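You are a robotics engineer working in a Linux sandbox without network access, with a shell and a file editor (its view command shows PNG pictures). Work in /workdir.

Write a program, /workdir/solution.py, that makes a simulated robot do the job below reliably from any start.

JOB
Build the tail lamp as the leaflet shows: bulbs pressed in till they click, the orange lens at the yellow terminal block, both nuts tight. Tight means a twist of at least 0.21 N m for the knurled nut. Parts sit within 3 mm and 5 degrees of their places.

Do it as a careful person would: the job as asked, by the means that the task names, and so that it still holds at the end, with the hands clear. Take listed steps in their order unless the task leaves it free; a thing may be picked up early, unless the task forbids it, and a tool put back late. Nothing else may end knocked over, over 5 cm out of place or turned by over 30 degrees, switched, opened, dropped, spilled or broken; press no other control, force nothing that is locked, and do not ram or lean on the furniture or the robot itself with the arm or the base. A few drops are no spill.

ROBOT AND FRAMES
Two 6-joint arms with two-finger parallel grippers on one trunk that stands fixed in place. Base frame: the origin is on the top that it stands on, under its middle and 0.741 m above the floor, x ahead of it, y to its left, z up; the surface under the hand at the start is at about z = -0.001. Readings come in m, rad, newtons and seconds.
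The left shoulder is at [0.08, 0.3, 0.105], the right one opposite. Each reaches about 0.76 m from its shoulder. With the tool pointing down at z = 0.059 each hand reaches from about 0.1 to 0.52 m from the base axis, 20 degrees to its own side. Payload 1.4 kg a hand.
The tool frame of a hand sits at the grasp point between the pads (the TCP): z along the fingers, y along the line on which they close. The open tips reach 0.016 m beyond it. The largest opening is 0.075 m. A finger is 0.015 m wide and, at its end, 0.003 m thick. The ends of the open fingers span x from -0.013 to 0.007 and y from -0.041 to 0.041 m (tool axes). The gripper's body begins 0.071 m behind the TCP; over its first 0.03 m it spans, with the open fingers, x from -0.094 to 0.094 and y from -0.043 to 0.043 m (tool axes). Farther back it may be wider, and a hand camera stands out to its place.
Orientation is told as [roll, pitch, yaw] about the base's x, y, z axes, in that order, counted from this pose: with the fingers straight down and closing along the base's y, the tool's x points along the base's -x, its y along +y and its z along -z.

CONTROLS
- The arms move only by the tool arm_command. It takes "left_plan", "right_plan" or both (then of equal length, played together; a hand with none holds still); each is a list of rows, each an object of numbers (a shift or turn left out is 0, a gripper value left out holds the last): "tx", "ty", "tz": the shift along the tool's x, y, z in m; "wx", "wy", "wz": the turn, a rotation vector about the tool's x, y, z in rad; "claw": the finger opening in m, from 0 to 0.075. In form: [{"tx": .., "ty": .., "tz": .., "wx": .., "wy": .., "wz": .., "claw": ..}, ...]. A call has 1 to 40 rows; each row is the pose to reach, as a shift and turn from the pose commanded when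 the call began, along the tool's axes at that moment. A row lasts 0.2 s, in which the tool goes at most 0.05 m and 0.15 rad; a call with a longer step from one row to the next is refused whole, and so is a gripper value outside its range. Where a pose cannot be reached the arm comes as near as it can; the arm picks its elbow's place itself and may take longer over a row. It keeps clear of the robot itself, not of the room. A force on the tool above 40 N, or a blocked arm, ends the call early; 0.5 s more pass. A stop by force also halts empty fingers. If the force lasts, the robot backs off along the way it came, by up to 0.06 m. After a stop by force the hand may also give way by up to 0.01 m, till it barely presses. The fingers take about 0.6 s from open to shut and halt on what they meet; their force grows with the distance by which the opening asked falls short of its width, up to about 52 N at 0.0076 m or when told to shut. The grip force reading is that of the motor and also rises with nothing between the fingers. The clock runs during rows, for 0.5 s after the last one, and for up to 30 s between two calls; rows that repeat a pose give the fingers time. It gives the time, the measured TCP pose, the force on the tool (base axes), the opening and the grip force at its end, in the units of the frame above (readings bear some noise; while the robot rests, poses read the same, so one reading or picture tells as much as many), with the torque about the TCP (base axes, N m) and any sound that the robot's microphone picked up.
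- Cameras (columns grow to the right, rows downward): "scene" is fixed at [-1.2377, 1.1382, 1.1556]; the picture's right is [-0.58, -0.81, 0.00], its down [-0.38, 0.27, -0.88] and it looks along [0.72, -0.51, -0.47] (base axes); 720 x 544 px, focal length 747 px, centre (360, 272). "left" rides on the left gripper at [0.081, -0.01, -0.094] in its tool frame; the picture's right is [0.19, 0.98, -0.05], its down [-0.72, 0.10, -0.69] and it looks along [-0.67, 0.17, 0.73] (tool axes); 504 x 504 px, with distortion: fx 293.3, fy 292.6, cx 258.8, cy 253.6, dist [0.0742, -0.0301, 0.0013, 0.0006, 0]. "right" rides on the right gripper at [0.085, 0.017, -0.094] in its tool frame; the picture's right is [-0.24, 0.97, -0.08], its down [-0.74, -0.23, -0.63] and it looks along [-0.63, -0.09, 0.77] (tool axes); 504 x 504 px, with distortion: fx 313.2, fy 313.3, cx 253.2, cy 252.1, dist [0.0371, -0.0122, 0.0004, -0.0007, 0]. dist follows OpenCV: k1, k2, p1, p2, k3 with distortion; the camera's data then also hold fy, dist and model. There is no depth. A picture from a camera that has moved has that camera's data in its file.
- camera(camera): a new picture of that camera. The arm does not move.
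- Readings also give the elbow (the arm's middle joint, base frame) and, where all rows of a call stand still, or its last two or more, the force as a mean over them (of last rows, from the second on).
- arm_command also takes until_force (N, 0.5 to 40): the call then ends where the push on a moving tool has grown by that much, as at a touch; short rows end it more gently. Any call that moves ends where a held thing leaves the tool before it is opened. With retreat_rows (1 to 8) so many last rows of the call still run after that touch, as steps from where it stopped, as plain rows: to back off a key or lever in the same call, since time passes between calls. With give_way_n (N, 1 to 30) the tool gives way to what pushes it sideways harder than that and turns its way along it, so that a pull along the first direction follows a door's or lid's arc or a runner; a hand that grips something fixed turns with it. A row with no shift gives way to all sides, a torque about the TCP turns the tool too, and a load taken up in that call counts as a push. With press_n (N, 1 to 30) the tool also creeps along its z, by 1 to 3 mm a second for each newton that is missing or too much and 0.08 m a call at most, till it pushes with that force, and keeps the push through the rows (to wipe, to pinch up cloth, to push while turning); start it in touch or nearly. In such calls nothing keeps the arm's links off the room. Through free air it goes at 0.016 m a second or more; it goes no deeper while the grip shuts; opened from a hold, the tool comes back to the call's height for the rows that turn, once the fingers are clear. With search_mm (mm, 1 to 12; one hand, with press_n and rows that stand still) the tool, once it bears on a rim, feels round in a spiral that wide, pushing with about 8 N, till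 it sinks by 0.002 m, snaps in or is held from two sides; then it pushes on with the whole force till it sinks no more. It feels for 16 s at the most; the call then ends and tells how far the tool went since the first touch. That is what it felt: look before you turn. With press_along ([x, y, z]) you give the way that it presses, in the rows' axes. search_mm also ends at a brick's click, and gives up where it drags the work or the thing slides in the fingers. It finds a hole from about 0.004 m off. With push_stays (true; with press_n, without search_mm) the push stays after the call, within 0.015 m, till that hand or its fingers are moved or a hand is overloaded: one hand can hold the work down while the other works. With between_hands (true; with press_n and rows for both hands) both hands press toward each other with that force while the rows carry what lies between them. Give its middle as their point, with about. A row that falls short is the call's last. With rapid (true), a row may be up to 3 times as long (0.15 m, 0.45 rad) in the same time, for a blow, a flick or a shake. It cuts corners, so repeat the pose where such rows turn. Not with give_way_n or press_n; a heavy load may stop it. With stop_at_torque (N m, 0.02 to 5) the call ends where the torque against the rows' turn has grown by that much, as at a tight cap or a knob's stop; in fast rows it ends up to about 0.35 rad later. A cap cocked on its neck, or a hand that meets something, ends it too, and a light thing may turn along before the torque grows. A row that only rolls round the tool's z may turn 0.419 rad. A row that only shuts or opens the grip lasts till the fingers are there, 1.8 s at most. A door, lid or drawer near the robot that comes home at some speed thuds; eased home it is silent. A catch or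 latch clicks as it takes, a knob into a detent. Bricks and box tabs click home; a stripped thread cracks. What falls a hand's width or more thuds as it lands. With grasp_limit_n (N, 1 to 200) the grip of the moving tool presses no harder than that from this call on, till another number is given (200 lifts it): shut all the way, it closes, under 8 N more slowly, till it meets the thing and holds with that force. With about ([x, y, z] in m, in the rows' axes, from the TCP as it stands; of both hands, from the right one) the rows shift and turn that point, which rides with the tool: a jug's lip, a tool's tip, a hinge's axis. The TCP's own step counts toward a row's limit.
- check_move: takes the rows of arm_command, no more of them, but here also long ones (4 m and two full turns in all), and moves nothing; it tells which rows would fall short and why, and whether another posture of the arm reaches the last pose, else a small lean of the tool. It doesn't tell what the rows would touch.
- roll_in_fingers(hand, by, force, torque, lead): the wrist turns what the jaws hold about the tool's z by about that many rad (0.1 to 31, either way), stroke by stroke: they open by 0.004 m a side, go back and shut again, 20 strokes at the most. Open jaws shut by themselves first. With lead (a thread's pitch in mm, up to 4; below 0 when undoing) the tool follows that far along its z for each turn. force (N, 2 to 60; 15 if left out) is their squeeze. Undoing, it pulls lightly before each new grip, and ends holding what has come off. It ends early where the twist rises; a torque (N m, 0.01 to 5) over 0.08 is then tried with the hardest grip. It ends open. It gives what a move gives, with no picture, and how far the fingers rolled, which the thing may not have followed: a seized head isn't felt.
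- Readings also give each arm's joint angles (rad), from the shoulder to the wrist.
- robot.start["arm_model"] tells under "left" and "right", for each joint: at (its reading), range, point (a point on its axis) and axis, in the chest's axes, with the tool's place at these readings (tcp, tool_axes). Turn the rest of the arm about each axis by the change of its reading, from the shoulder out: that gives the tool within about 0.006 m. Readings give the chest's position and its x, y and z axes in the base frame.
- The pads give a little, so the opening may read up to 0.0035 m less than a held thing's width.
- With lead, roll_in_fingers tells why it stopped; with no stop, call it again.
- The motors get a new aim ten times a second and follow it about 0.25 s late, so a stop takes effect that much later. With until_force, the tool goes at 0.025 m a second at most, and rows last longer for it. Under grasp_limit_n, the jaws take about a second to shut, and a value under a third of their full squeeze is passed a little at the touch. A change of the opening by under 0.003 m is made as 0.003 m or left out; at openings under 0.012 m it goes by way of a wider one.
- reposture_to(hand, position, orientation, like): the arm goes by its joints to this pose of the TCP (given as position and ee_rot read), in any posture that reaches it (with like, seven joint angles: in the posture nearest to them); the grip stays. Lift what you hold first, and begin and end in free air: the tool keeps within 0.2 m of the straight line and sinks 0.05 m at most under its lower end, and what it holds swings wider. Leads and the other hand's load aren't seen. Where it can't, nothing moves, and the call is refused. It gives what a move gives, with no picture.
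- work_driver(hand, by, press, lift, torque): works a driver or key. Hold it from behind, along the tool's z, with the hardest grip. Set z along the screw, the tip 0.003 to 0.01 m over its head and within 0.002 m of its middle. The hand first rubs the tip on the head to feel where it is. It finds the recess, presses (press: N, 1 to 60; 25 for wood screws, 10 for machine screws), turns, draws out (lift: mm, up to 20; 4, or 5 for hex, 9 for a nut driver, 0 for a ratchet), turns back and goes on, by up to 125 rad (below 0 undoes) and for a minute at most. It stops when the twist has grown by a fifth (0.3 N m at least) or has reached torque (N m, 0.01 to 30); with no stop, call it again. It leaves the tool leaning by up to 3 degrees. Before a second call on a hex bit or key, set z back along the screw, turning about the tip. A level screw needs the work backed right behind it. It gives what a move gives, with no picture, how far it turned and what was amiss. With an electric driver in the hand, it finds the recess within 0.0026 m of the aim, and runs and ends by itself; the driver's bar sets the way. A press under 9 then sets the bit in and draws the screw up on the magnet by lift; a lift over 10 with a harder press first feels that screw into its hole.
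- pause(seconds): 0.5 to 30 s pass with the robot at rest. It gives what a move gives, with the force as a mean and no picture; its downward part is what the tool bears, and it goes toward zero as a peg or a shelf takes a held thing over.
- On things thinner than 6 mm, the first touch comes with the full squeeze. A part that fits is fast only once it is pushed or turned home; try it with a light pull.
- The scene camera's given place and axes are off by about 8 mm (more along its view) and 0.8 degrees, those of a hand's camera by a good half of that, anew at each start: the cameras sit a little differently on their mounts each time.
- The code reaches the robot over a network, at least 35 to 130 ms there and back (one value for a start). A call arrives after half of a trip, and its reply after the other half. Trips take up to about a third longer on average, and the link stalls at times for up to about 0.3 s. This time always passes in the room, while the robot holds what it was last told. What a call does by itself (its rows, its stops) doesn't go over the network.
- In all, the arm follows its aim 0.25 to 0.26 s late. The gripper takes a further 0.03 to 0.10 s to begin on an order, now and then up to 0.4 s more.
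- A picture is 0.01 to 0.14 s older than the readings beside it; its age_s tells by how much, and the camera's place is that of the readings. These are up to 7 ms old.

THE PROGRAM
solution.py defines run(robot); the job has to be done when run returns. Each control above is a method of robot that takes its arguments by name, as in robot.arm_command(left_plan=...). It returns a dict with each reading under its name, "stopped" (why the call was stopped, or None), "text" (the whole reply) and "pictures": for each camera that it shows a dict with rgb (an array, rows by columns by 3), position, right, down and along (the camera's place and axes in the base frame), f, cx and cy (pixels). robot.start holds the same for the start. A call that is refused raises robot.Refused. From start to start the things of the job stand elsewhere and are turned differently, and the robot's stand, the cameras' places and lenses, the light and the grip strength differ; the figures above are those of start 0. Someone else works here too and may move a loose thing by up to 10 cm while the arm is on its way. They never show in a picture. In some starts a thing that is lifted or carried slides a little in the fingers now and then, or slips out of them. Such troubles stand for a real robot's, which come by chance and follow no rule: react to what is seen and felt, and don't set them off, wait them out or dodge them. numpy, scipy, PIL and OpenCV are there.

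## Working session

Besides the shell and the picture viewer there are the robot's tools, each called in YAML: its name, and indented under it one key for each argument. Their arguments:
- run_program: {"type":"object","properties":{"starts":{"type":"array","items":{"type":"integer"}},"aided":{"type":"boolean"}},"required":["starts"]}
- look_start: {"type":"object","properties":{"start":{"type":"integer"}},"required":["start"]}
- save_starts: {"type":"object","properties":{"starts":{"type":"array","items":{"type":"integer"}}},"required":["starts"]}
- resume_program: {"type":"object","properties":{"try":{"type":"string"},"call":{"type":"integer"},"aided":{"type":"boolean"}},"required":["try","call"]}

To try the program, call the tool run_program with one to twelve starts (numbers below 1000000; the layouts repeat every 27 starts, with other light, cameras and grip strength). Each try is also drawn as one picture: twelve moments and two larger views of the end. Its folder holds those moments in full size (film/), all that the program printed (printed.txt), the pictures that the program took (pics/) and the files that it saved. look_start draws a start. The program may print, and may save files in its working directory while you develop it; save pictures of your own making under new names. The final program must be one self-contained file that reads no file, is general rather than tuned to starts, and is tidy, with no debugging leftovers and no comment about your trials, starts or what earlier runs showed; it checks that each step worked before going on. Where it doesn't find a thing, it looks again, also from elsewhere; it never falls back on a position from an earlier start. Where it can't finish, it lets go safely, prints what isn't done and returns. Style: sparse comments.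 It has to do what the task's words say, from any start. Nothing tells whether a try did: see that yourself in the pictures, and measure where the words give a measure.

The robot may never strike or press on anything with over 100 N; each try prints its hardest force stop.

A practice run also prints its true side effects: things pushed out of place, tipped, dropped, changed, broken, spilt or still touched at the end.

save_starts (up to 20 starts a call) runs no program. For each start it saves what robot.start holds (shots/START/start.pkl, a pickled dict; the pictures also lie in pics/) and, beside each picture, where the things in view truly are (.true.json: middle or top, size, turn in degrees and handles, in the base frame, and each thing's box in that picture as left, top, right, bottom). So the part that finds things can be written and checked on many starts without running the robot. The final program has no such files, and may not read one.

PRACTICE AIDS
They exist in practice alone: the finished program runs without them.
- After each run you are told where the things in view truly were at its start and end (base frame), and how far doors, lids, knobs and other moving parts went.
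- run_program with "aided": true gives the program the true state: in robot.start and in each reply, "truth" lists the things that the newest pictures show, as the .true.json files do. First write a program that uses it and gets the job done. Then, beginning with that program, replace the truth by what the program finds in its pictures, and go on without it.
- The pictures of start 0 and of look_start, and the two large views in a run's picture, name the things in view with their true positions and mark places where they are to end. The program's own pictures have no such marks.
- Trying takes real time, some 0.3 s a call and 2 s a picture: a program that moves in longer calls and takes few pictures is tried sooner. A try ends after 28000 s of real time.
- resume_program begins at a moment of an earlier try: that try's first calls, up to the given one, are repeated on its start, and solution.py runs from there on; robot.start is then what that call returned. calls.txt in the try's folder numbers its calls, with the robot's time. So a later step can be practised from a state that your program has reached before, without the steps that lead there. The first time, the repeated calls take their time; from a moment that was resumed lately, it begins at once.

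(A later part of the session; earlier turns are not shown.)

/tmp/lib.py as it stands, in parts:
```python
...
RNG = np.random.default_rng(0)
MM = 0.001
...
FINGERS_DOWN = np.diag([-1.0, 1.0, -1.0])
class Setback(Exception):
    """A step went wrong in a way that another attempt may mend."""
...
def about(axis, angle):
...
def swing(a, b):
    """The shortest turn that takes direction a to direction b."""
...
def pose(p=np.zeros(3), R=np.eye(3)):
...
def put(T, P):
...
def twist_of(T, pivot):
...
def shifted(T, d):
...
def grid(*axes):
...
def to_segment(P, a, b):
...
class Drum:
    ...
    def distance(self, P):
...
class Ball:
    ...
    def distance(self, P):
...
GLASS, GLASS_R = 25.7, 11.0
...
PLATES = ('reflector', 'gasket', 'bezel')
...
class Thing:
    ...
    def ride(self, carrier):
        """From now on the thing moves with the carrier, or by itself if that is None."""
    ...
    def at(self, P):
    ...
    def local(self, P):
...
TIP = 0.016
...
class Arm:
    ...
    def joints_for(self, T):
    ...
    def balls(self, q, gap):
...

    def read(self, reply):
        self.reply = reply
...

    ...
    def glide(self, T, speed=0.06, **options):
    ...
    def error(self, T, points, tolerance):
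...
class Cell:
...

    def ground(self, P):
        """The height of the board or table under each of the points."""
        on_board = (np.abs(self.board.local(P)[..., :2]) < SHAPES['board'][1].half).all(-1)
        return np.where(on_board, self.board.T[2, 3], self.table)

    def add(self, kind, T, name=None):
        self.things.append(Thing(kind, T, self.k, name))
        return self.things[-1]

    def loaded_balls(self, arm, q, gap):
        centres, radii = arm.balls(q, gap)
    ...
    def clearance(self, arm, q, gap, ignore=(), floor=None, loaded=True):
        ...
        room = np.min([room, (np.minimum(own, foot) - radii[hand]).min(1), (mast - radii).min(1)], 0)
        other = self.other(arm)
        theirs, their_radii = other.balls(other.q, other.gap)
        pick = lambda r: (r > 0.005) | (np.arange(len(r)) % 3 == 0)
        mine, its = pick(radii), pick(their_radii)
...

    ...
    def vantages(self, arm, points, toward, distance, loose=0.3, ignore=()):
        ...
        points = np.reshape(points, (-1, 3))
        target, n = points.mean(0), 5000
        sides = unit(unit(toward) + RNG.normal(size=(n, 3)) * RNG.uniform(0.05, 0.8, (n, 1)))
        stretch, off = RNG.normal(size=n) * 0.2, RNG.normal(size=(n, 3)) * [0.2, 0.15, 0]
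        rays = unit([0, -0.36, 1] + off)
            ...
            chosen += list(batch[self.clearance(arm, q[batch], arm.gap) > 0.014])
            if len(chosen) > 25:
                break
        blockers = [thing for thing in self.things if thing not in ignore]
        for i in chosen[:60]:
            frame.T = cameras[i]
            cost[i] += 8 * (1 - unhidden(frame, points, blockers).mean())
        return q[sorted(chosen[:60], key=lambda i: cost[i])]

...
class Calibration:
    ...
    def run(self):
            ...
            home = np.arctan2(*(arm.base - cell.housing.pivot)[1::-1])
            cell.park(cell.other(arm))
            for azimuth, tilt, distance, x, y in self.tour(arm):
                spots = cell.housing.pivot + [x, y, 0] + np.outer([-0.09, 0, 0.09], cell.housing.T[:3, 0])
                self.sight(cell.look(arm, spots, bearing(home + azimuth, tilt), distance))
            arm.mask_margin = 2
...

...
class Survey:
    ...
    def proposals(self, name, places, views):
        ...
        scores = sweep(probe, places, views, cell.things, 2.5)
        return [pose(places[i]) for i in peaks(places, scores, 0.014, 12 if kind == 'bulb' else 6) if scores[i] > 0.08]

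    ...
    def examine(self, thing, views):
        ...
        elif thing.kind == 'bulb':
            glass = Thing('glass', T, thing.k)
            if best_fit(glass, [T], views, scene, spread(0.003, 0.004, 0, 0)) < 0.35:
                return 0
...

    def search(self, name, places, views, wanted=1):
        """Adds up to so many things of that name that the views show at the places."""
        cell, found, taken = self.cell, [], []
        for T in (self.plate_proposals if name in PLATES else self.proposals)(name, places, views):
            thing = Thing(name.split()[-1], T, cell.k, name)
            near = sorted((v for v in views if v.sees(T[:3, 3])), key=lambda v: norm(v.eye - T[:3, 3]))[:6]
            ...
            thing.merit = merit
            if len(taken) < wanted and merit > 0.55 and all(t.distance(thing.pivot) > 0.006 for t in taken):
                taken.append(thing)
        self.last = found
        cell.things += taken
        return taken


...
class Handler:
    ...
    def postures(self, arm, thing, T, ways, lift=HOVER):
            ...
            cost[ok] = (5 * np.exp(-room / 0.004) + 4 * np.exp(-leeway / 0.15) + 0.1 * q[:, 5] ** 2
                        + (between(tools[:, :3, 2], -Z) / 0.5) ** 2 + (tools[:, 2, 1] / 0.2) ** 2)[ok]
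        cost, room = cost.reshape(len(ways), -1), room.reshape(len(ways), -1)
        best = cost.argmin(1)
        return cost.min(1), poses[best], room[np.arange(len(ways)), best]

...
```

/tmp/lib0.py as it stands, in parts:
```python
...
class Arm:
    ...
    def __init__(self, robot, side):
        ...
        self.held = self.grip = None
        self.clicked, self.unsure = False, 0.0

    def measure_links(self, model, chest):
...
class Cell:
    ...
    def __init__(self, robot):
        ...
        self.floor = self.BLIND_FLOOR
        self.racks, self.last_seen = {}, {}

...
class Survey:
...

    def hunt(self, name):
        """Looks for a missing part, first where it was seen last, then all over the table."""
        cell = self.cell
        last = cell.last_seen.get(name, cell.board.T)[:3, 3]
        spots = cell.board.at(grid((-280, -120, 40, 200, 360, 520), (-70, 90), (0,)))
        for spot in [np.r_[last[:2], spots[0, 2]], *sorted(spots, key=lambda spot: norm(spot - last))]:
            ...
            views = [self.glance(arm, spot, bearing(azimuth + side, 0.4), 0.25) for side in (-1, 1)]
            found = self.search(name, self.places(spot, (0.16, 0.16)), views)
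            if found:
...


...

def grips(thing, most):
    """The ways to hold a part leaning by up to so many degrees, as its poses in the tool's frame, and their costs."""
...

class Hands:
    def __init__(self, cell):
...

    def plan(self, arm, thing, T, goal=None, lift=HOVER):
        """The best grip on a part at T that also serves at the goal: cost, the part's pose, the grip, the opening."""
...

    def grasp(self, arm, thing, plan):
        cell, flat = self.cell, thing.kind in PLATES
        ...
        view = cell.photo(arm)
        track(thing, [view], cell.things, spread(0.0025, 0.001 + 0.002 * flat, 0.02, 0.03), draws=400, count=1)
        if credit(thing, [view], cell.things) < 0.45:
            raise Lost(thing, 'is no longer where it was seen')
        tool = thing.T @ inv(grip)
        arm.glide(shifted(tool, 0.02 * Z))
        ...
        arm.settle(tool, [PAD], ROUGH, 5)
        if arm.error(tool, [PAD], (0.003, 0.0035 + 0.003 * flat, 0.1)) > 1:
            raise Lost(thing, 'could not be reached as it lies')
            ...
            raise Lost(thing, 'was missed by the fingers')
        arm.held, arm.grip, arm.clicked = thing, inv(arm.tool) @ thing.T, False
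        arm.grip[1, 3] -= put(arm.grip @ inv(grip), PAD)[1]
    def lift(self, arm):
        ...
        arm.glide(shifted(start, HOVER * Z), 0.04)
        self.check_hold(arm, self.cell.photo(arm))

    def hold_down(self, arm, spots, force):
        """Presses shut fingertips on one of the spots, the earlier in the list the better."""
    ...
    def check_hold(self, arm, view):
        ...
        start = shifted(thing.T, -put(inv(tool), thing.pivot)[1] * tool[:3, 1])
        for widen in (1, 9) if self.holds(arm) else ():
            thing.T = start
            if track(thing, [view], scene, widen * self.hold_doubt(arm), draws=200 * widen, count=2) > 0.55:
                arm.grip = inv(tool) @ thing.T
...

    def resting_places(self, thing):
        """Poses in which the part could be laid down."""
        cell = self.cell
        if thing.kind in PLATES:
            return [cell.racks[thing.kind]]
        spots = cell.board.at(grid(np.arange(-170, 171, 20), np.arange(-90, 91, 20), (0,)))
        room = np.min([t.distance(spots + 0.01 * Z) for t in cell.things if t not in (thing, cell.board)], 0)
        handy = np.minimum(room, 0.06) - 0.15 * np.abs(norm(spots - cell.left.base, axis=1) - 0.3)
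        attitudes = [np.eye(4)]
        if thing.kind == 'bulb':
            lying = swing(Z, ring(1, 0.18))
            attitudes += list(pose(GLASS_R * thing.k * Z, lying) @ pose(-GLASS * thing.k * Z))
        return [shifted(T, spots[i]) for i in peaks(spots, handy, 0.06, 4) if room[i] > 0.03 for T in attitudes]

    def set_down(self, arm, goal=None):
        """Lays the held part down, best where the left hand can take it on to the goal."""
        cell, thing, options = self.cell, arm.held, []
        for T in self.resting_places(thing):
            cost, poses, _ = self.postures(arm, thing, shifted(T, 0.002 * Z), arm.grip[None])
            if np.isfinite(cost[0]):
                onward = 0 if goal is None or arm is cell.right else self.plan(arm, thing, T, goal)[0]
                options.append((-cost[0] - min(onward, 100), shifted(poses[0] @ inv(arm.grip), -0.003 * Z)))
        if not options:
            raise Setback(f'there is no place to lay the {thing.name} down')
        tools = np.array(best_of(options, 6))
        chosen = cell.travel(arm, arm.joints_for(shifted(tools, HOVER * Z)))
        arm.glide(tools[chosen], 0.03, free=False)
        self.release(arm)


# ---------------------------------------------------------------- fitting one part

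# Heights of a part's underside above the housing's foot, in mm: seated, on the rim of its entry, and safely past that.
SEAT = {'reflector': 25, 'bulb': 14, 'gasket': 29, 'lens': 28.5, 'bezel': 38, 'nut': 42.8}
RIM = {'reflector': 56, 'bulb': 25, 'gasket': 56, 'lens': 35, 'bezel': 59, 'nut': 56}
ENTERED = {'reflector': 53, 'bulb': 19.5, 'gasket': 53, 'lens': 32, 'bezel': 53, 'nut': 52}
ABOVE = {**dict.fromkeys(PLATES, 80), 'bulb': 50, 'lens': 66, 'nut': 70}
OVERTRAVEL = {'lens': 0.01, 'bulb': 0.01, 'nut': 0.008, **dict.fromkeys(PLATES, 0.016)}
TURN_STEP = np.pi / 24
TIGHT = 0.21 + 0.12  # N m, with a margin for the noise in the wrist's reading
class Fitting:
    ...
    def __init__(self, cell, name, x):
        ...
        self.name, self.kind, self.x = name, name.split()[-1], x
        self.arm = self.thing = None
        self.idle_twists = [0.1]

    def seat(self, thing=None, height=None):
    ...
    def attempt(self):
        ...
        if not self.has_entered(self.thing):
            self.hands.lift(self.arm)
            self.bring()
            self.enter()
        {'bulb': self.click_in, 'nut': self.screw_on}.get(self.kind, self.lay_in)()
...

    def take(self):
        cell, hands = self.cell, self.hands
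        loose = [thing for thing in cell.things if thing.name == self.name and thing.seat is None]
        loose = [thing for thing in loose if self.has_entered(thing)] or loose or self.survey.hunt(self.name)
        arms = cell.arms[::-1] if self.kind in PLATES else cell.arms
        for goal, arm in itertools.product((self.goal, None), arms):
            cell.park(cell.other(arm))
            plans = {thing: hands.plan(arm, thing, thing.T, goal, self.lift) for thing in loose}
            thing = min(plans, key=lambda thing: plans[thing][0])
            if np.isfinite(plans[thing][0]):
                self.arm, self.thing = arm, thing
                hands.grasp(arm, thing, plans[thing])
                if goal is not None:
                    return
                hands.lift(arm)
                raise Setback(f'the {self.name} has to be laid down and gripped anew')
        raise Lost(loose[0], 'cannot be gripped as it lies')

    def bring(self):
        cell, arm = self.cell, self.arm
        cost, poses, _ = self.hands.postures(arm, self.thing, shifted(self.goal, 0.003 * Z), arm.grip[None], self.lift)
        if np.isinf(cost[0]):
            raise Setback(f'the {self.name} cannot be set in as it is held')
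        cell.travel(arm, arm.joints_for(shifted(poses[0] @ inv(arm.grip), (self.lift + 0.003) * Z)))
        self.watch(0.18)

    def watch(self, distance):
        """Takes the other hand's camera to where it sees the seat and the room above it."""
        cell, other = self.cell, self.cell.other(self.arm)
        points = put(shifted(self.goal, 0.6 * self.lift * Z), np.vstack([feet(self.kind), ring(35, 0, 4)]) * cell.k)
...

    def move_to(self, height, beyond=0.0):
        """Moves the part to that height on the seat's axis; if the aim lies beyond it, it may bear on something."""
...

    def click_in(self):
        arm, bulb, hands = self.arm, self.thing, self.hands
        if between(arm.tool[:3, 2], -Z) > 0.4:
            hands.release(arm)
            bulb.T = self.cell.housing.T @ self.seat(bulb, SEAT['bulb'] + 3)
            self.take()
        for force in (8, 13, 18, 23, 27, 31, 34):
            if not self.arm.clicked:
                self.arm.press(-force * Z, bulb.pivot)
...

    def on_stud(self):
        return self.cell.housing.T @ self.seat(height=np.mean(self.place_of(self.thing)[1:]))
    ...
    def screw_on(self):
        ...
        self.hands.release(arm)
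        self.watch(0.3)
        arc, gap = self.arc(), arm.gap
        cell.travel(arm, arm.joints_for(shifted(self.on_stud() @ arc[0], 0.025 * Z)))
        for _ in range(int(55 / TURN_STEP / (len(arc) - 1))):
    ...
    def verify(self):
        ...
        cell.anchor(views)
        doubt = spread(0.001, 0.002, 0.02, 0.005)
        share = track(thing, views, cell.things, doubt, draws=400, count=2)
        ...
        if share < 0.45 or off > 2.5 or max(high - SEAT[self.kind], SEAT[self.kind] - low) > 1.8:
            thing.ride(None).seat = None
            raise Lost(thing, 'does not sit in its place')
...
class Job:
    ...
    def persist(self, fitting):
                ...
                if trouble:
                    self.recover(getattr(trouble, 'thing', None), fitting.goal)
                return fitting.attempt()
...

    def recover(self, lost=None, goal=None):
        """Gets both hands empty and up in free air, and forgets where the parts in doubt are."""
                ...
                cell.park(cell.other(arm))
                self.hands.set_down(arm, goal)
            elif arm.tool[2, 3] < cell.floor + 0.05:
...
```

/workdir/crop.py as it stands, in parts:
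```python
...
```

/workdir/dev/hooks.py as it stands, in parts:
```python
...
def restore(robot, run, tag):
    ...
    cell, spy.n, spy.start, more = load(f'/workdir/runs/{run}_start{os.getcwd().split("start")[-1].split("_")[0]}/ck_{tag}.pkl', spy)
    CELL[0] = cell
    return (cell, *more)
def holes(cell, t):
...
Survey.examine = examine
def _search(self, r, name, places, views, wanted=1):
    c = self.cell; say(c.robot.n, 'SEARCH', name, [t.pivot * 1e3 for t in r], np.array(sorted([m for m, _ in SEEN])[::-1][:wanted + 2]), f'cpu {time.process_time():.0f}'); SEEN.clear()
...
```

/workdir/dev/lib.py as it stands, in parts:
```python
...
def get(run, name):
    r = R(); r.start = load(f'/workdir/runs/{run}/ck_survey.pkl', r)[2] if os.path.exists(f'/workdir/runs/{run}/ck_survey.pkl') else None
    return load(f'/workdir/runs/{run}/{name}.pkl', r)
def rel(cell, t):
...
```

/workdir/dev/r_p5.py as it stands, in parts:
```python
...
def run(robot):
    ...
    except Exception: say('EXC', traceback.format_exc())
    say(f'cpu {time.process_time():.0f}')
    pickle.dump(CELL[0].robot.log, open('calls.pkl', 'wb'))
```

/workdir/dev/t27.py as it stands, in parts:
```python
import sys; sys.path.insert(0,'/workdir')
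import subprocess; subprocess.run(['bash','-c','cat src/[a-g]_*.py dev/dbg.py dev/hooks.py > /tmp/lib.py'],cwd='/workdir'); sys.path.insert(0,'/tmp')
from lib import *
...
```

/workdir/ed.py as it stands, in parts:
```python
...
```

```bash
cd /workdir && grep "observe.*white lens" runs/038_start165/log.txt | sed "s/  */ /g; s/yaw.*sup/sup/; s/grip.*//; s/observe white lens//; s/\. / /g" | cut -c1-150 | sed -n 4,19p; python3 crop.py 2 800 '038_start165/o0638*' '038_start165/o0686*' '038_start165/o0693*' '038_start165/o0740*'
```

```text
641  [55.83 -0.47 48.85] ax [-0.08 0.24] sup [ 0.73 66 0 0 0.37 33 0.77 40 ] trim [ 0.42 0.28 0.44 -3.08 6.77 -0.07] 
645  [58.66 1.81 37.23] ax [-1.24 -0.53] sup [ 0.72 65 0 0 0.47 32 0.48 38 ] trim [ 0.41 1.06 0.82 -1.02 6.15 0.5 ] 
648  [52.33 -1.78 40.73] ax [1.22 0.55] sup [ 0.71 65 0 0 0.41 36 0.46 37 ] trim [ 1.07 0.47 0.83 -3.16 6.19 0.53] 
651  [54.58 0.14 44.93] ax [1.43 0.72] sup [ 0.72 65 0 0 0.4 30 0.46 41 ] trim [ 0.85 0.27 0.91 -3.55 7.02 -1.31] 
655  [58.4 2.45 37.32] ax [-0.6 -0.56] sup [ 0.71 65 0 0 0.55 29 0.52 39 ] trim [ 0.67 0.86 0.98 -1.96 6.97 -0.26] 
658  [52.16 -2.46 43.45] ax [1.24 0.4 ] sup [ 0.71 65 0 0 0.48 36 0.47 36 ] trim [ 1.48 0.87 0.76 -2.68 6.42 2.06] 
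661  [55.05 -0.9 44.22] ax [0.11 0.36] sup [ 0.75 65 0 0 0.54 32 0.57 39 ] trim [ 0.68 0.78 0.96 -1.85 6.95 -0.35] 
665  [58.24 1.18 38.52] ax [-0.63 -0.09] sup [ 0.72 67 0 0 0.51 33 0.64 40 ] trim [ 0.1 0.63 0.95 -1.15 7.81 -2.24] 
668  [53.18 -1.14 42.57] ax [0.83 0.22] sup [ 0.68 65 0 0 0.43 35 0.43 35 ] trim [ 1.29 0.76 0.91 -1.75 6.37 2.16] 
672  [56.41 0.24 39.05] ax [-0.15 -0.21] sup [ 0.71 65 0 0 0.55 33 0.54 38 ] trim [ 0.61 0.98 1.32 -1.15 8.82 0.23] 
675  [54.51 -1 43.78] ax [0.92 0.27] sup [ 0.72 65 0 0 0.46 34 0.44 36 ] trim [ 1.83 0.73 1.23 -2.68 4.63 0.88] 
679  [57.35 0.41 38.26] ax [-0.25 -0.24] sup [ 0.7 65 0 0 0.49 34 0.42 36 ] trim [ 1.34 1.6 1.24 -0.52 6.84 2.15] 
682  [53.62 -2.12 42.02] ax [0.65 0.3 ] sup [ 0.7 66 0 0 0.47 36 0.49 36 ] trim [ 1.52 0.66 1.22 -3.21 5.31 0.86] 
686  [57.11 -0.33 38.19] ax [-0.22 -0.19] sup [ 0.68 65 0 0 0.47 34 0.45 36 ] trim [ 1.2 1.28 1.08 -1.2 7.62 1.18] 
689  [55.15 -1.11 44.22] ax [0.49 0.35] sup [ 0.74 65 0 0 0.48 31 0.47 38 ] trim [ 0.4 0.28 1.15 -3.77 7.61 -1.72] 
693  [57.32 0.72 37.56] ax [-0.3 -0.39] sup [ 0.7 65 0 0 0.5 32 0.49 35 ] trim [ 1.01 1.28 1.07 -1.69 7.81 1.31] 
```

View /workdir/v/a.jpg

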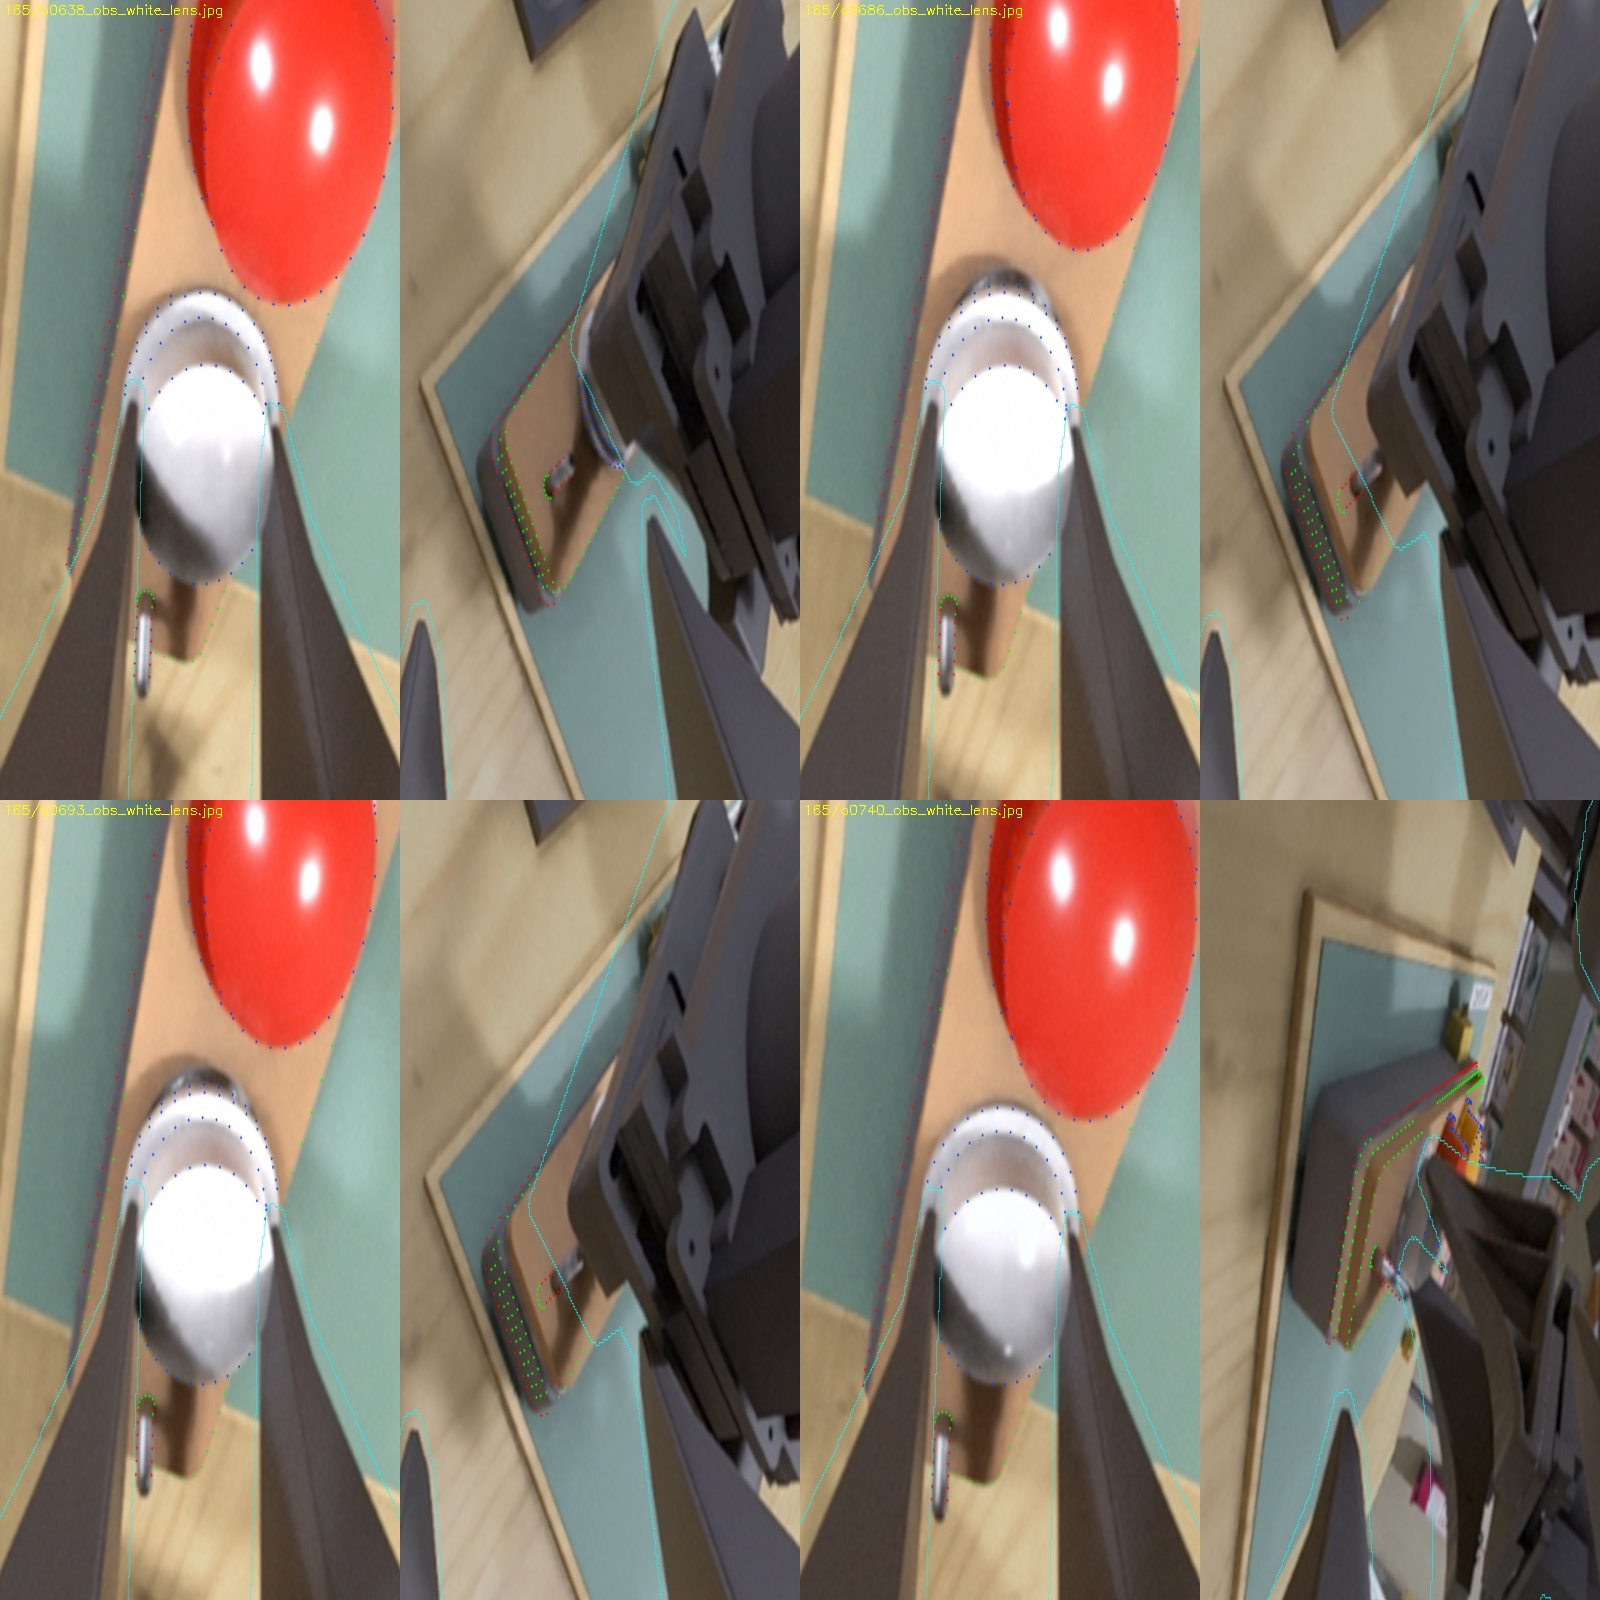

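```bash
cd /workdir/dev && cat > t52.py <<'E'
from lib import *
L=pickle.load(open('../runs/038_start165/calls.pkl','rb'))
for n,name,k,r in L:
    if 627<=n<=660:
        s='left' if 'left_plan' in k else 'right'; row=k[s+'_plan'][-1]
        print(n,s,len(k[s+'_plan']),(np.array([row.get(a,0) for a in('tx','ty','tz')])*1e3).round(1),np.array(r['left_position'])*1e3,r['left_contact_force'],r['right_contact_force'],(np.array(r['right_position'])*1e3).round(1),r['stopped'])
        q=r['left_joint angles']
print(q)
E
python3 t52.py
```

```text
627 left 14 [  87.  -103.1  -28.8] [217.5 132.3  94. ] [2.7, -1.8, 0.3] [-0.6, 1.1, -1.5] [ 311.1 -240.8  126.6] None
629 right 14 [ 49.5 258.9  21.9] [217.6 132.4  94. ] [2.3, -1.3, 1.2] [2.8, -0.5, 1.8] [218.    0.3 113.3] None
632 left 3 [-4.8  3.6  1.2] [217.9 129.6  92.4] [-0.6, 2.0, -0.7] [1.9, -0.5, 0.3] [218.    0.2 113.3] None
635 left 6 [ 1.8 -1.4 28.8] [219.5 126.3  69.3] [-0.2, -0.6, 0.4] [0.8, -0.4, 0.9] [218.    0.2 113.3] None
636 left 6 [ 1.9  0.5 14.9] [219.1 128.   59.8] [0.3, 0.1, 7.7] [1.2, -0.2, 1.5] [218.    0.2 113.3] None
639 left 7 [ -4.7   1.1 -28.3] [218.7 127.   78. ] [1.7, 1.8, 0.1] [0.3, 0.7, 1.2] [218.    0.2 113.3] None
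642 left 4 [ 1.5  0.3 13.1] [219.5 125.5  71.5] [0.2, 1.6, 3.5] [1.0, -1.0, -0.7] [218.7  -0.1 112. ] None
643 left 7 [-0.6 -0.2 15.7] [221.1 124.   65.8] [-1.2, 2.5, 4.2] [0.4, -1.6, -1.6] [219.5  -1.5 108.2] None
646 left 5 [  1.5  -0.1 -14. ] [217.1 129.5  70.1] [-0.3, 2.1, -1.6] [0.0, -0.6, -0.3] [218.4  -0.9 110.3] None
649 left 4 [-2.   0.8 -5.1] [219.8 127.6  74.2] [1.9, -2.6, -0.6] [0.4, -0.7, -0.1] [218.1  -0.7 110.8] None
652 left 3 [-0.1 -3.3  9.6] [219.9 124.6  70.7] [1.8, -0.8, 3.2] [0.4, -1.7, -0.3] [218.3  -0.9 110.4] None
653 left 7 [ 1.8  1.  20.1] [221.3 123.8  66.2] [0.1, -0.8, 5.3] [0.2, -0.3, -0.4] [219.   -1.9 107.4] None
656 left 4 [  1.7  -1.3 -16. ] [216.3 129.5  72.9] [-0.6, 1.3, -2.2] [0.2, -0.2, 0.6] [217.5  -1.2 110.4] None
659 left 3 [-5.2  2.8 -2.4] [218.7 127.2  73.5] [0.9, -0.4, -1.1] [0.9, 0.0, 2.5] [217.4  -1.2 110.4] None
[0.929, 0.093, 0.0, 1.95, 1.169, 1.597, -0.445]
```

```bash
cd /workdir && cp -r src src_038 && python3 - <<'E'
from ed import *
# arm
sub('c',"        self.clicked, self.unsure = False, 0.0\n","        self.clicked, self.unsure, self.ahead = False, 0.0, []\n")
sub('c',"    def read(self, reply):",'''    def claimed(self):
        """The balls for the arm as it stands and in the postures that it is about to take."""
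        centres, radii = self.balls(np.vstack([self.q, *self.ahead]), self.gap)
        return centres.reshape(-1, 3), np.tile(radii, len(centres))

    def read(self, reply):''')
# cell
sub('e',"""        other = self.other(arm)
        theirs, their_radii = other.balls(other.q, other.gap)
""","""        theirs, their_radii = self.other(arm).claimed()
""")
cut('e',"    def ground(self, P):","    def add(",'''    def ground(self, P):
        """The height of the table, the board or the lamp's plates under each of the points."""
        heights = np.full(len(P), self.table)
        for thing in [self.board] + [part for part in self.lamp if part.kind in ('housing', *PLATES)]:
            slab = thing.shape[thing is self.board]
            over = (np.abs(thing.local(P)[:, :2]) < slab.half).all(1)
            heights[over] = thing.at(slab.z[1] * Z)[2]
        return heights

''')
sub('e',"target, n = points.mean(0), 5000","target, n = points.mean(0), 8000")
sub('e',"stretch, off = RNG.normal(size=n) * 0.2,","stretch, off = RNG.gumbel(0, 0.2, n),")
sub('e',"""        for i in chosen[:60]:
            frame.T = cameras[i]
            cost[i] += 8 * (1 - unhidden(frame, points, blockers).mean())
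""","""        centres, radii = self.other(arm).claimed()
        for i in chosen[:60]:
            frame.T = cameras[i]
            past_arm = (to_segment(centres, frame.eye, points[:, None]) > radii).all(1)
            cost[i] += 8 * (1 - (past_arm & unhidden(frame, points, blockers)).mean())
""")
sub('e',"if len(chosen) > 25:","if len(chosen) > 40:")
# survey
sub('f',"def search(self, name, places, views, wanted=1):","def search(self, name, places, views, wanted=1, guesses=()):")
sub('f',"        for T in (self.plate_proposals if name in PLATES else self.proposals)(name, places, views):\n",
 "        for T in [*guesses, *(self.plate_proposals if name in PLATES else self.proposals)(name, places, views)]:\n")
sub('f',"        return [pose(places[i]) for i in peaks(places, scores, 0.014, 12 if kind == 'bulb' else 6) if scores[i] > 0.08]",
"""        count, foot = (12, GLASS * cell.k * Z) if kind == 'bulb' else (6, 0 * Z)
        return [pose(places[i] - foot) for i in peaks(places, scores, 0.014, count) if scores[i] > 0.08]""")
sub('f',"""            glass = Thing('glass', T, thing.k)
            if best_fit(glass, [T], views""","""            glass = Thing('glass', pose(thing.pivot), thing.k)
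            if best_fit(glass, [glass.T], views""")
sub('f',"all(t.distance(thing.pivot) > 0.006 for t in taken):\n                taken.append(thing)\n                cell.racks.setdefault(name, thing.T)\n        cell.things += taken\n",
 "not self.is_known(thing):\n                taken.append(thing)\n                cell.things.append(thing)\n                cell.racks.setdefault(name, thing.T)\n")
sub('f',"    def search(self,",'''    def is_known(self, thing):
        return any(other.kind == thing.kind and other.distance(thing.pivot) < 0.006 for other in self.cell.things)

    def search(self,''')
sub('f',"def hunt(self, name):","def hunt(self, name, guesses):")
sub('f',"        last = cell.last_seen.get(name, cell.board.T)[:3, 3]\n","        guesses = [cell.last_seen.get(name, cell.board.T), *guesses]\n        last = guesses[0][:3, 3]\n")
sub('f',"(0.16, 0.16)), views)","(0.16, 0.16)), views, 1, guesses)")
# hands
cut('g',"def grips(thing, most):","class Hands:",'''def grips(thing, lean):
    """The ways to hold a part leaning by up to so many degrees, as its poses in the tool's frame, and their costs."""
    kind, k = thing.kind, thing.k
    tilt, offset, short = grid(np.radians(np.arange(-lean, lean + 1, 5)),
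                               (0, 20, 40, 55, 70, 85) if kind in PLATES else (0,),
                               (0, 2.5) if kind == 'bulb' and lean > 90 else (0,)).T
    overhang = (TIP - PAD[2]) * np.cos(tilt) + np.maximum(0.007 * np.sin(tilt), -0.004 * np.sin(tilt))
    height = GLASS * k if kind == 'bulb' else FINGERTIPS_AT[kind] * k + overhang
    held_at = np.outer(offset * k, -X) + np.outer(height, Z)
    ways = pose(PAD + np.outer(short * MM, Z), about(Y, tilt) @ FINGERS_DOWN) @ pose(-held_at)
    return ways, (tilt / (0.5 if lean < 40 else 1.5)) ** 2 + (offset / 60) ** 2 + short


''')
sub('g',"""+ (tools[:, 2, 1] / 0.2) ** 2)[ok]
""","""+ (tools[:, 2, 1] / 0.2) ** 2)[ok]
        for failed in cell.failed_grips:
            cost += 6 * np.exp(-norm(twist_of(tools @ inv(failed), failed[:3, 3]) / np.repeat([0.03, 0.4], 3), axis=1))
""")
cut('g',"    def plan(self, arm","    def grasp(self",'''    def plan(self, arm, thing, T, lean, goals=(), lift=HOVER):
        """The best grip on a part at T that also serves at a goal: cost, the part's pose, the grip, the opening."""
        ways, awkward = grips(thing, lean)
        cost, poses, room = self.postures(arm, thing, T, ways)
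        ok = np.isfinite(cost)
        if len(goals) and ok.any():
            cost[ok] += np.min([self.postures(arm, thing, goal, ways[ok], lift)[0] for goal in goals], 0)
        best = (cost + awkward).argmin()
        gap = WIDTH[thing.kind] * thing.k + np.clip(room[best] + 0.003, 0.005, 0.016)
        return cost[best] + awkward[best], poses[best], ways[best], min(gap, 0.075)

''')
cut('g',"        track(thing, [view], cell.things, spread(0.0025","        tool = thing.T @ inv(grip)",'''        doubt = spread(0.0025, 0.001 + 0.002 * flat, 0.02, 0.03)
        share = track(thing, [view], cell.things, doubt, draws=400, count=1)
        if share < 0.65 and credit(thing, [view], cell.things) < 0.45:
            raise Lost(thing, 'is no longer where it was seen')
''')
cut('g',"        if arm.error(tool, [PAD], (0.003,","        arm.held, arm.grip, arm.clicked",'''        reached = arm.error(tool, [PAD], (0.0045, 0.0035 + 0.003 * flat, 0.1)) < 1
        if reached:
            arm.fingers(0, SQUEEZE[thing.kind])
        if not reached or abs(arm.gap + 0.001 - WIDTH[thing.kind] * thing.k) > 0.004:
            cell.failed_grips.append(tool)
            raise Lost(thing, 'was missed by the fingers' if reached else 'could not be reached as it lies')
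''')
sub('g',"""        self.check_hold(arm, self.cell.photo(arm))

    def hold_down""","""        if not self.holds(arm):
            raise Setback(f'the {arm.held.name} has slipped')

    def hold_down""")
sub('g',"""        for widen in (1, 9) if self.holds(arm) else ():""","""        for widen, enough in ((1, 0.55), (9, 0.55), (1, 0.4)) if self.holds(arm) else ():""")
sub('g',"count=2) > 0.55:","count=2) > enough:")
cut('g',"    def resting_places(self",None,'''    def resting_places(self, thing):
        """Poses in which the part could be set down upright."""
        cell = self.cell
        if thing.kind in PLATES:
            return [cell.racks[thing.kind]]
        spots = cell.board.at(grid(np.arange(-180, 181, 20), np.arange(-100, 101, 20), (0,)))
        room = np.min([t.distance(spots + 0.01 * Z) for t in cell.things if t not in (thing, cell.board)], 0)
        handy = np.minimum(room, 0.06) - 0.15 * np.abs(norm(spots - cell.left.base, axis=1) - 0.3)
        return [pose(spots[i]) for i in peaks(spots, handy, 0.05, 5) if room[i] > thing.reach]

    def lying_places(self, arm, bulb):
        """Poses in which a bulb could be laid down, and what it would cost to stand it up from there."""
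        lying = pose(GLASS_R * bulb.k * Z, swing(Z, ring(1, 0.18))) @ pose(-GLASS * bulb.k * Z)
        return [(T, 30 + min(self.plan(arm, bulb, T, 60, [place])[0], 50))
                for place in self.resting_places(bulb)[:2] for T in place @ lying]

    def ways_down(self, arm, places):
        options = []
        for T, onward in places:
            cost, poses, _ = self.postures(arm, arm.held, shifted(T, 0.002 * Z), arm.grip[None])
            if np.isfinite(cost[0]):
                options.append((-cost[0] - onward, shifted(poses[0] @ inv(arm.grip), -0.002 * Z)))
        return best_of(options, 6)

    def set_down(self, arm):
        cell, thing = self.cell, arm.held
        tools = self.ways_down(arm, [(T, 0) for T in self.resting_places(thing)])
        if not tools and thing.kind == 'bulb':
            tools = self.ways_down(arm, self.lying_places(arm, thing))
        if not tools:
            raise Setback(f'there is no place to lay the {thing.name} down')
        tool = tools[cell.travel(arm, arm.joints_for(shifted(np.array(tools), HOVER * Z)))]
        arm.glide(shifted(tool, 0.012 * Z))
        arm.glide(shifted(tool, -0.003 * Z), 0.02, free=False)
        self.release(arm)

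''')
# job
sub('h',"TURN_STEP =","LEAN = {'bulb': 20, 'nut': 0, 'lens': 35, **dict.fromkeys(PLATES, 35)}  # degrees between hand and part at the seat\nTURN_STEP =")
sub('h',"""        self.arm = self.thing = None
""","""        self.arm = self.thing = None
        self.clicked = False
""")
sub('h',"""            self.hands.lift(self.arm)
            self.bring()""","""            self.hands.lift(self.arm)
            self.hands.check_hold(self.arm, self.cell.photo(self.arm))
            self.bring()""")
cut('h',"    def take(self):","    def bring(self):",'''    def take(self):
        """Grips the part so that it can go into its seat; if need be, it is first set down in a handier way."""
        loose = [thing for thing in self.cell.things if thing.name == self.name and thing.seat is None]
        over_seat = shifted(self.goal, np.outer([0, 3, 6, 12], Z) * MM)
        loose = [thing for thing in loose if self.has_entered(thing)] or loose or self.survey.hunt(self.name, over_seat)
        for _ in range(4):
            self.arm, self.thing, plan, ready = self.choose(loose)
            self.hands.grasp(self.arm, self.thing, plan)
            if ready:
                return
            self.hands.lift(self.arm)
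            self.hands.set_down(self.arm)
            loose = [self.thing]
        raise Lost(self.thing, 'cannot be gripped in a way that suits its seat')

    def choose(self, loose):
        """The arm, the part and the grip to use, and whether that grip serves at the seat."""
        cell, hands, bulb = self.cell, self.hands, self.kind == 'bulb'
        aims = [(LEAN[self.kind], [self.goal], self.lift), (60 if bulb else 35, hands.resting_places(loose[0]))]
        for aim in aims + [(100,)] * bulb:
            for arm in cell.arms[::-1] if self.kind in PLATES else cell.arms:
                cell.park(cell.other(arm))
                plans = {thing: hands.plan(arm, thing, thing.T, *aim) for thing in loose}
                thing = min(plans, key=lambda thing: plans[thing][0])
                if np.isfinite(plans[thing][0]):
                    return arm, thing, plans[thing], aim is aims[0]
        raise Lost(loose[0], 'cannot be gripped as it lies')

''')
cut('h',"        cell.travel(arm, arm.joints_for(shifted(poses[0] @ inv(arm.grip), (self.lift","    def move_to(",'''        descent = arm.joints_for(shifted(poses[0] @ inv(arm.grip), np.outer([self.lift + 0.003, -0.003], Z)))
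        cell.travel(arm, descent[0])
        self.watch(0.18, descent[1:])

    def watch(self, distance, postures):
        """Takes the other hand's camera to where it sees the seat, clear of the postures that this arm will take."""
        cell, other = self.cell, self.cell.other(self.arm)
        points = put(shifted(self.goal, 0.6 * self.lift * Z), np.vstack([feet(self.kind), ring(35, 0, 4)]) * cell.k)
        azimuth = np.arctan2(*(other.base - points.mean(0))[1::-1])
        self.arm.ahead = postures
        vantages = cell.vantages(other, points, bearing(azimuth, 0.9), distance, ignore=cell.things)
        self.arm.ahead = []
        cell.travel(other, vantages, 0.075)

''')
cut('h',"    def click_in(self):","    def on_stud(",'''    def click_in(self):
        for force in (8, 13, 18, 23, 27, 31, 34):
            if not self.arm.clicked:
                self.arm.press(-force * Z, self.thing.pivot)
        self.clicked |= self.arm.clicked
        self.hands.release(self.arm)

''')
sub('h',"""        self.watch(0.3)
        arc, gap = self.arc(), arm.gap
""","""        cell.park(cell.other(arm))
        arc, gap = self.arc(), arm.gap
        self.watch(0.25, arm.joints_for(self.on_stud() @ arc[::4]))
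""")
cut('h',"        doubt = spread(0.001, 0.002, 0.02, 0.005)","            thing.ride(None).seat",'''        share = track(thing, views, cell.things, spread(0.0004, 0.002, 0.02, 0.003), draws=400, count=2)
        off, low, high = self.place_of(thing)
        leeway = 4.5 if self.clicked else 1.8
        if share < 0.45 or off > 2.5 or max(high - SEAT[self.kind], SEAT[self.kind] - low) > leeway:
''')
sub('h',"self.recover(getattr(trouble, 'thing', None), fitting.goal)","self.recover(getattr(trouble, 'thing', None))")
sub('h',"def recover(self, lost=None, goal=None):","def recover(self, lost=None):")
sub('h',"self.hands.set_down(arm, goal)","self.hands.set_down(arm)")
sub('e',"self.racks, self.last_seen = {}, {}","self.racks, self.last_seen, self.failed_grips = {}, {}, []")
sub('dev/lib.py',"    return load(f'/workdir/runs/{run}/{name}.pkl', r)","""    out = load(f'/workdir/runs/{run}/{name}.pkl', r)
    c = out[0]; c.__dict__.setdefault('failed_grips', [])
    for a in c.arms: a.ahead = []
    return out""")
sub('dev/hooks.py',"    CELL[0] = cell\n    return (cell, *more)","""    CELL[0] = cell; cell.__dict__.setdefault('failed_grips', [])
    for a in cell.arms: a.ahead = []
    return (cell, *more)""")
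sub('dev/hooks.py',"def _search(self, r, name, places, views, wanted=1):","def _search(self, r, name, places, views, wanted=1, guesses=()):")
sub('dev/hooks.py',"    say(f'cpu {time.process_time():.0f}')\n","    import resource; say(f'cpu {time.process_time():.0f} rss {resource.getrusage(0).ru_maxrss // 1024}')\n")
E
cat > dev/t53.py <<'E'
from lib import *
import glob
for f in sorted(glob.glob('../runs/038_start*/d*_verify.pkl')):
    run=f.split('/')[2]; cell,views,thing,T=get(run,f.split('/')[-1][:-4])
    if thing.kind not in ('bulb',): continue
    o=f'{run[-3:]} {f[-15:-11]} '
    for d in (spread(0.001, 0.002, 0.02, 0.005),spread(0.0004, 0.002, 0.02, 0.003),spread(0.0001, 0.002, 0.01, 0.003)):
        thing.T=T; s=track(thing,views,cell.things,d,draws=400,count=2); o+=f' | {s:.2f} {cell.housing.local(thing.T[:3,3]).round(1)}'
    print(o,[support(thing,[v],cell.things)[1] for v in views])
E
cd dev; python3 t53.py | sed 's/  */ /g'
```

```text
164 0154 | 0.89 [-54.9 0.6 14.1] | 0.92 [-57.1 -0.4 14. ] | 0.90 [-56.2 -0.6 14.1] [34, 24]
164 0189 | 0.79 [ 0.2 -0.1 14.1] | 0.79 [-0.3 0.3 14.1] | 0.83 [-0.2 0.2 14. ] [34, 21]
164 0242 | 0.86 [55.2 -0.5 15. ] | 0.83 [56.2 -0.9 13.8] | 0.83 [56.2 -0.7 14.1] [34, 0]
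165 0246 | 0.82 [-56.1 -0.2 14.2] | 0.82 [-56.2 -0.2 14.2] | 0.87 [-56.2 -0.4 14.1] [34, 24]
165 0409 | 0.79 [-0.1 -0.4 14.4] | 0.79 [-0.1 -0.1 14.1] | 0.76 [-0. -0. 14.] [34, 0]
165 0517 | 0.70 [56.5 -0.2 13.2] | 0.68 [56. -1.4 13.7] | 0.68 [56. -0.8 13.9] [34, 0]
166 0152 | 0.69 [-55.8 0. 14.5] | 0.67 [-55.9 0.1 14.4] | 0.64 [-55.3 0.1 14.5] [34, 24]
166 0282 | 0.61 [-0.3 -0.5 14.3] | 0.65 [-1.8 0.3 15.2] | 0.63 [-0.5 0.1 14. ] [34, 34]
166 0412 | 0.76 [54.3 -2.3 17.2] | 0.65 [56. -0.2 14.1] | 0.65 [56. -0.1 14. ] [34, 0]
167 0157 | 0.73 [-56. 0.2 14.1] | 0.68 [-56.1 0.1 14.1] | 0.68 [-56. 0. 13.7] [34, 19]
167 0207 | 0.82 [-0.4 -0.4 14.7] | 0.76 [-0.2 -0.1 14.3] | 0.76 [-0.2 0. 14.2] [34, 0]
167 0298 | 0.87 [56.2 -2.2 15.2] | 0.79 [55.9 -1.1 14.5] | 0.79 [56.1 -0.7 14. ] [34, 0]
168 0158 | 0.82 [-56. 0. 13.5] | 0.84 [-56. -0.1 13.7] | 0.86 [-56. -0.2 13.9] [34, 20]
168 0413 | 0.87 [-0.3 -1.8 15.5] | 0.82 [-0.3 -1.1 14.3] | 0.79 [ 0.1 -0. 14.2] [34, 0]
168 0449 | 0.80 [56.2 0.9 13.8] | 0.85 [56.7 -0.1 13.8] | 0.82 [56.6 -0.3 13.9] [34, 26]
169 0181 | 0.69 [-56.1 -0.8 14.7] | 0.70 [-56. -0.1 14. ] | 0.68 [-56.1 0.2 14.3] [34, 24]
169 0221 | 0.87 [-0. 0. 14.1] | 0.87 [-0.1 -0.8 14. ] | 0.89 [-0. 0. 14.1] [34, 27]
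169 0264 | 0.75 [54.2 -1.4 15. ] | 0.79 [56.1 -1. 14.7] | 0.79 [56.1 -0.9 14. ] [34, 0]
170 0164 | 0.77 [-55.5 0.4 14.4] | 0.78 [-55.8 0. 14.4] | 0.77 [-55.8 0.2 14.3] [34, 26]
170 0205 | 0.85 [ 0. 0. 14.] | 0.86 [ 0. -0. 14.] | 0.86 [ 0. 0. 14.] [34, 21]
170 0307 | 0.82 [55.6 -0.8 15.3] | 0.82 [54.9 -0.5 15.3] | 0.77 [56. 0.1 15.3] [34, 24]
171 0159 | 0.71 [-55.7 0.1 14.3] | 0.72 [-55.7 0.1 14.4] | 0.72 [-55.8 -0. 14.5] [34, 27]
171 0206 | 0.83 [-1. -0.7 16.3] | 0.77 [-0.4 0.3 14.9] | 0.62 [ 0.3 0.1 14. ] [34, 0]
172 0155 | 0.90 [-54. 0.2 14.5] | 0.89 [-55.8 -0.1 14.4] | 0.91 [-56.3 0.4 14.4] [34, 26]
172 0212 | 0.87 [-1.4 -1.7 16.4] | 0.87 [-0.9 -1.1 14.9] | 0.84 [ 0. -0.3 14.3] [34, 0]
172 0265 | 0.87 [55.6 -0.3 14.9] | 0.87 [55.9 -0.1 14.4] | 0.87 [56. -0. 14.3] [34, 0]
173 0171 | 0.84 [-56.1 -0.7 14.8] | 0.84 [-56.7 -0.4 14.7] | 0.82 [-56.1 0. 14.1] [34, 0]
173 0210 | 0.87 [-0.3 -0.6 14.7] | 0.85 [-0.2 -0.3 14.2] | 0.82 [-0.1 -0.1 14. ] [34, 0]
173 0345 | 0.70 [55.8 -0.7 13.3] | 0.68 [54.9 0.3 13.3] | 0.72 [56.2 -0.2 13.5] [34, 19]
174 0146 | 0.76 [-55.8 -0. 14. ] | 0.63 [-55.9 0.1 14.2] | 0.71 [-56. 0.2 14. ] [34, 25]
174 0192 | 0.84 [ 1.4 -2.1 15.9] | 0.71 [ 0.6 -0.7 14.7] | 0.63 [-0.1 -0.6 14.6] [34, 0]
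174 0373 | 0.82 [55.2 -1.2 14.5] | 0.79 [56.1 -0.2 14.3] | 0.82 [55.6 -0.1 14. ] [34, 0]Traceback (most recent call last):
  File "<stdin>", line 230, in <module>
  File "/workdir/ed.py", line 3, in sub
    s=open(path).read(); assert s.count(old)==1,(path,s.count(old),old); open(path,'w').write(s.replace(old,new))
                                ^^^^^^^^^^^^^^^
AssertionError: ('dev/hooks.py', 0, "    say(f'cpu {time.process_time():.0f}')\n")
```

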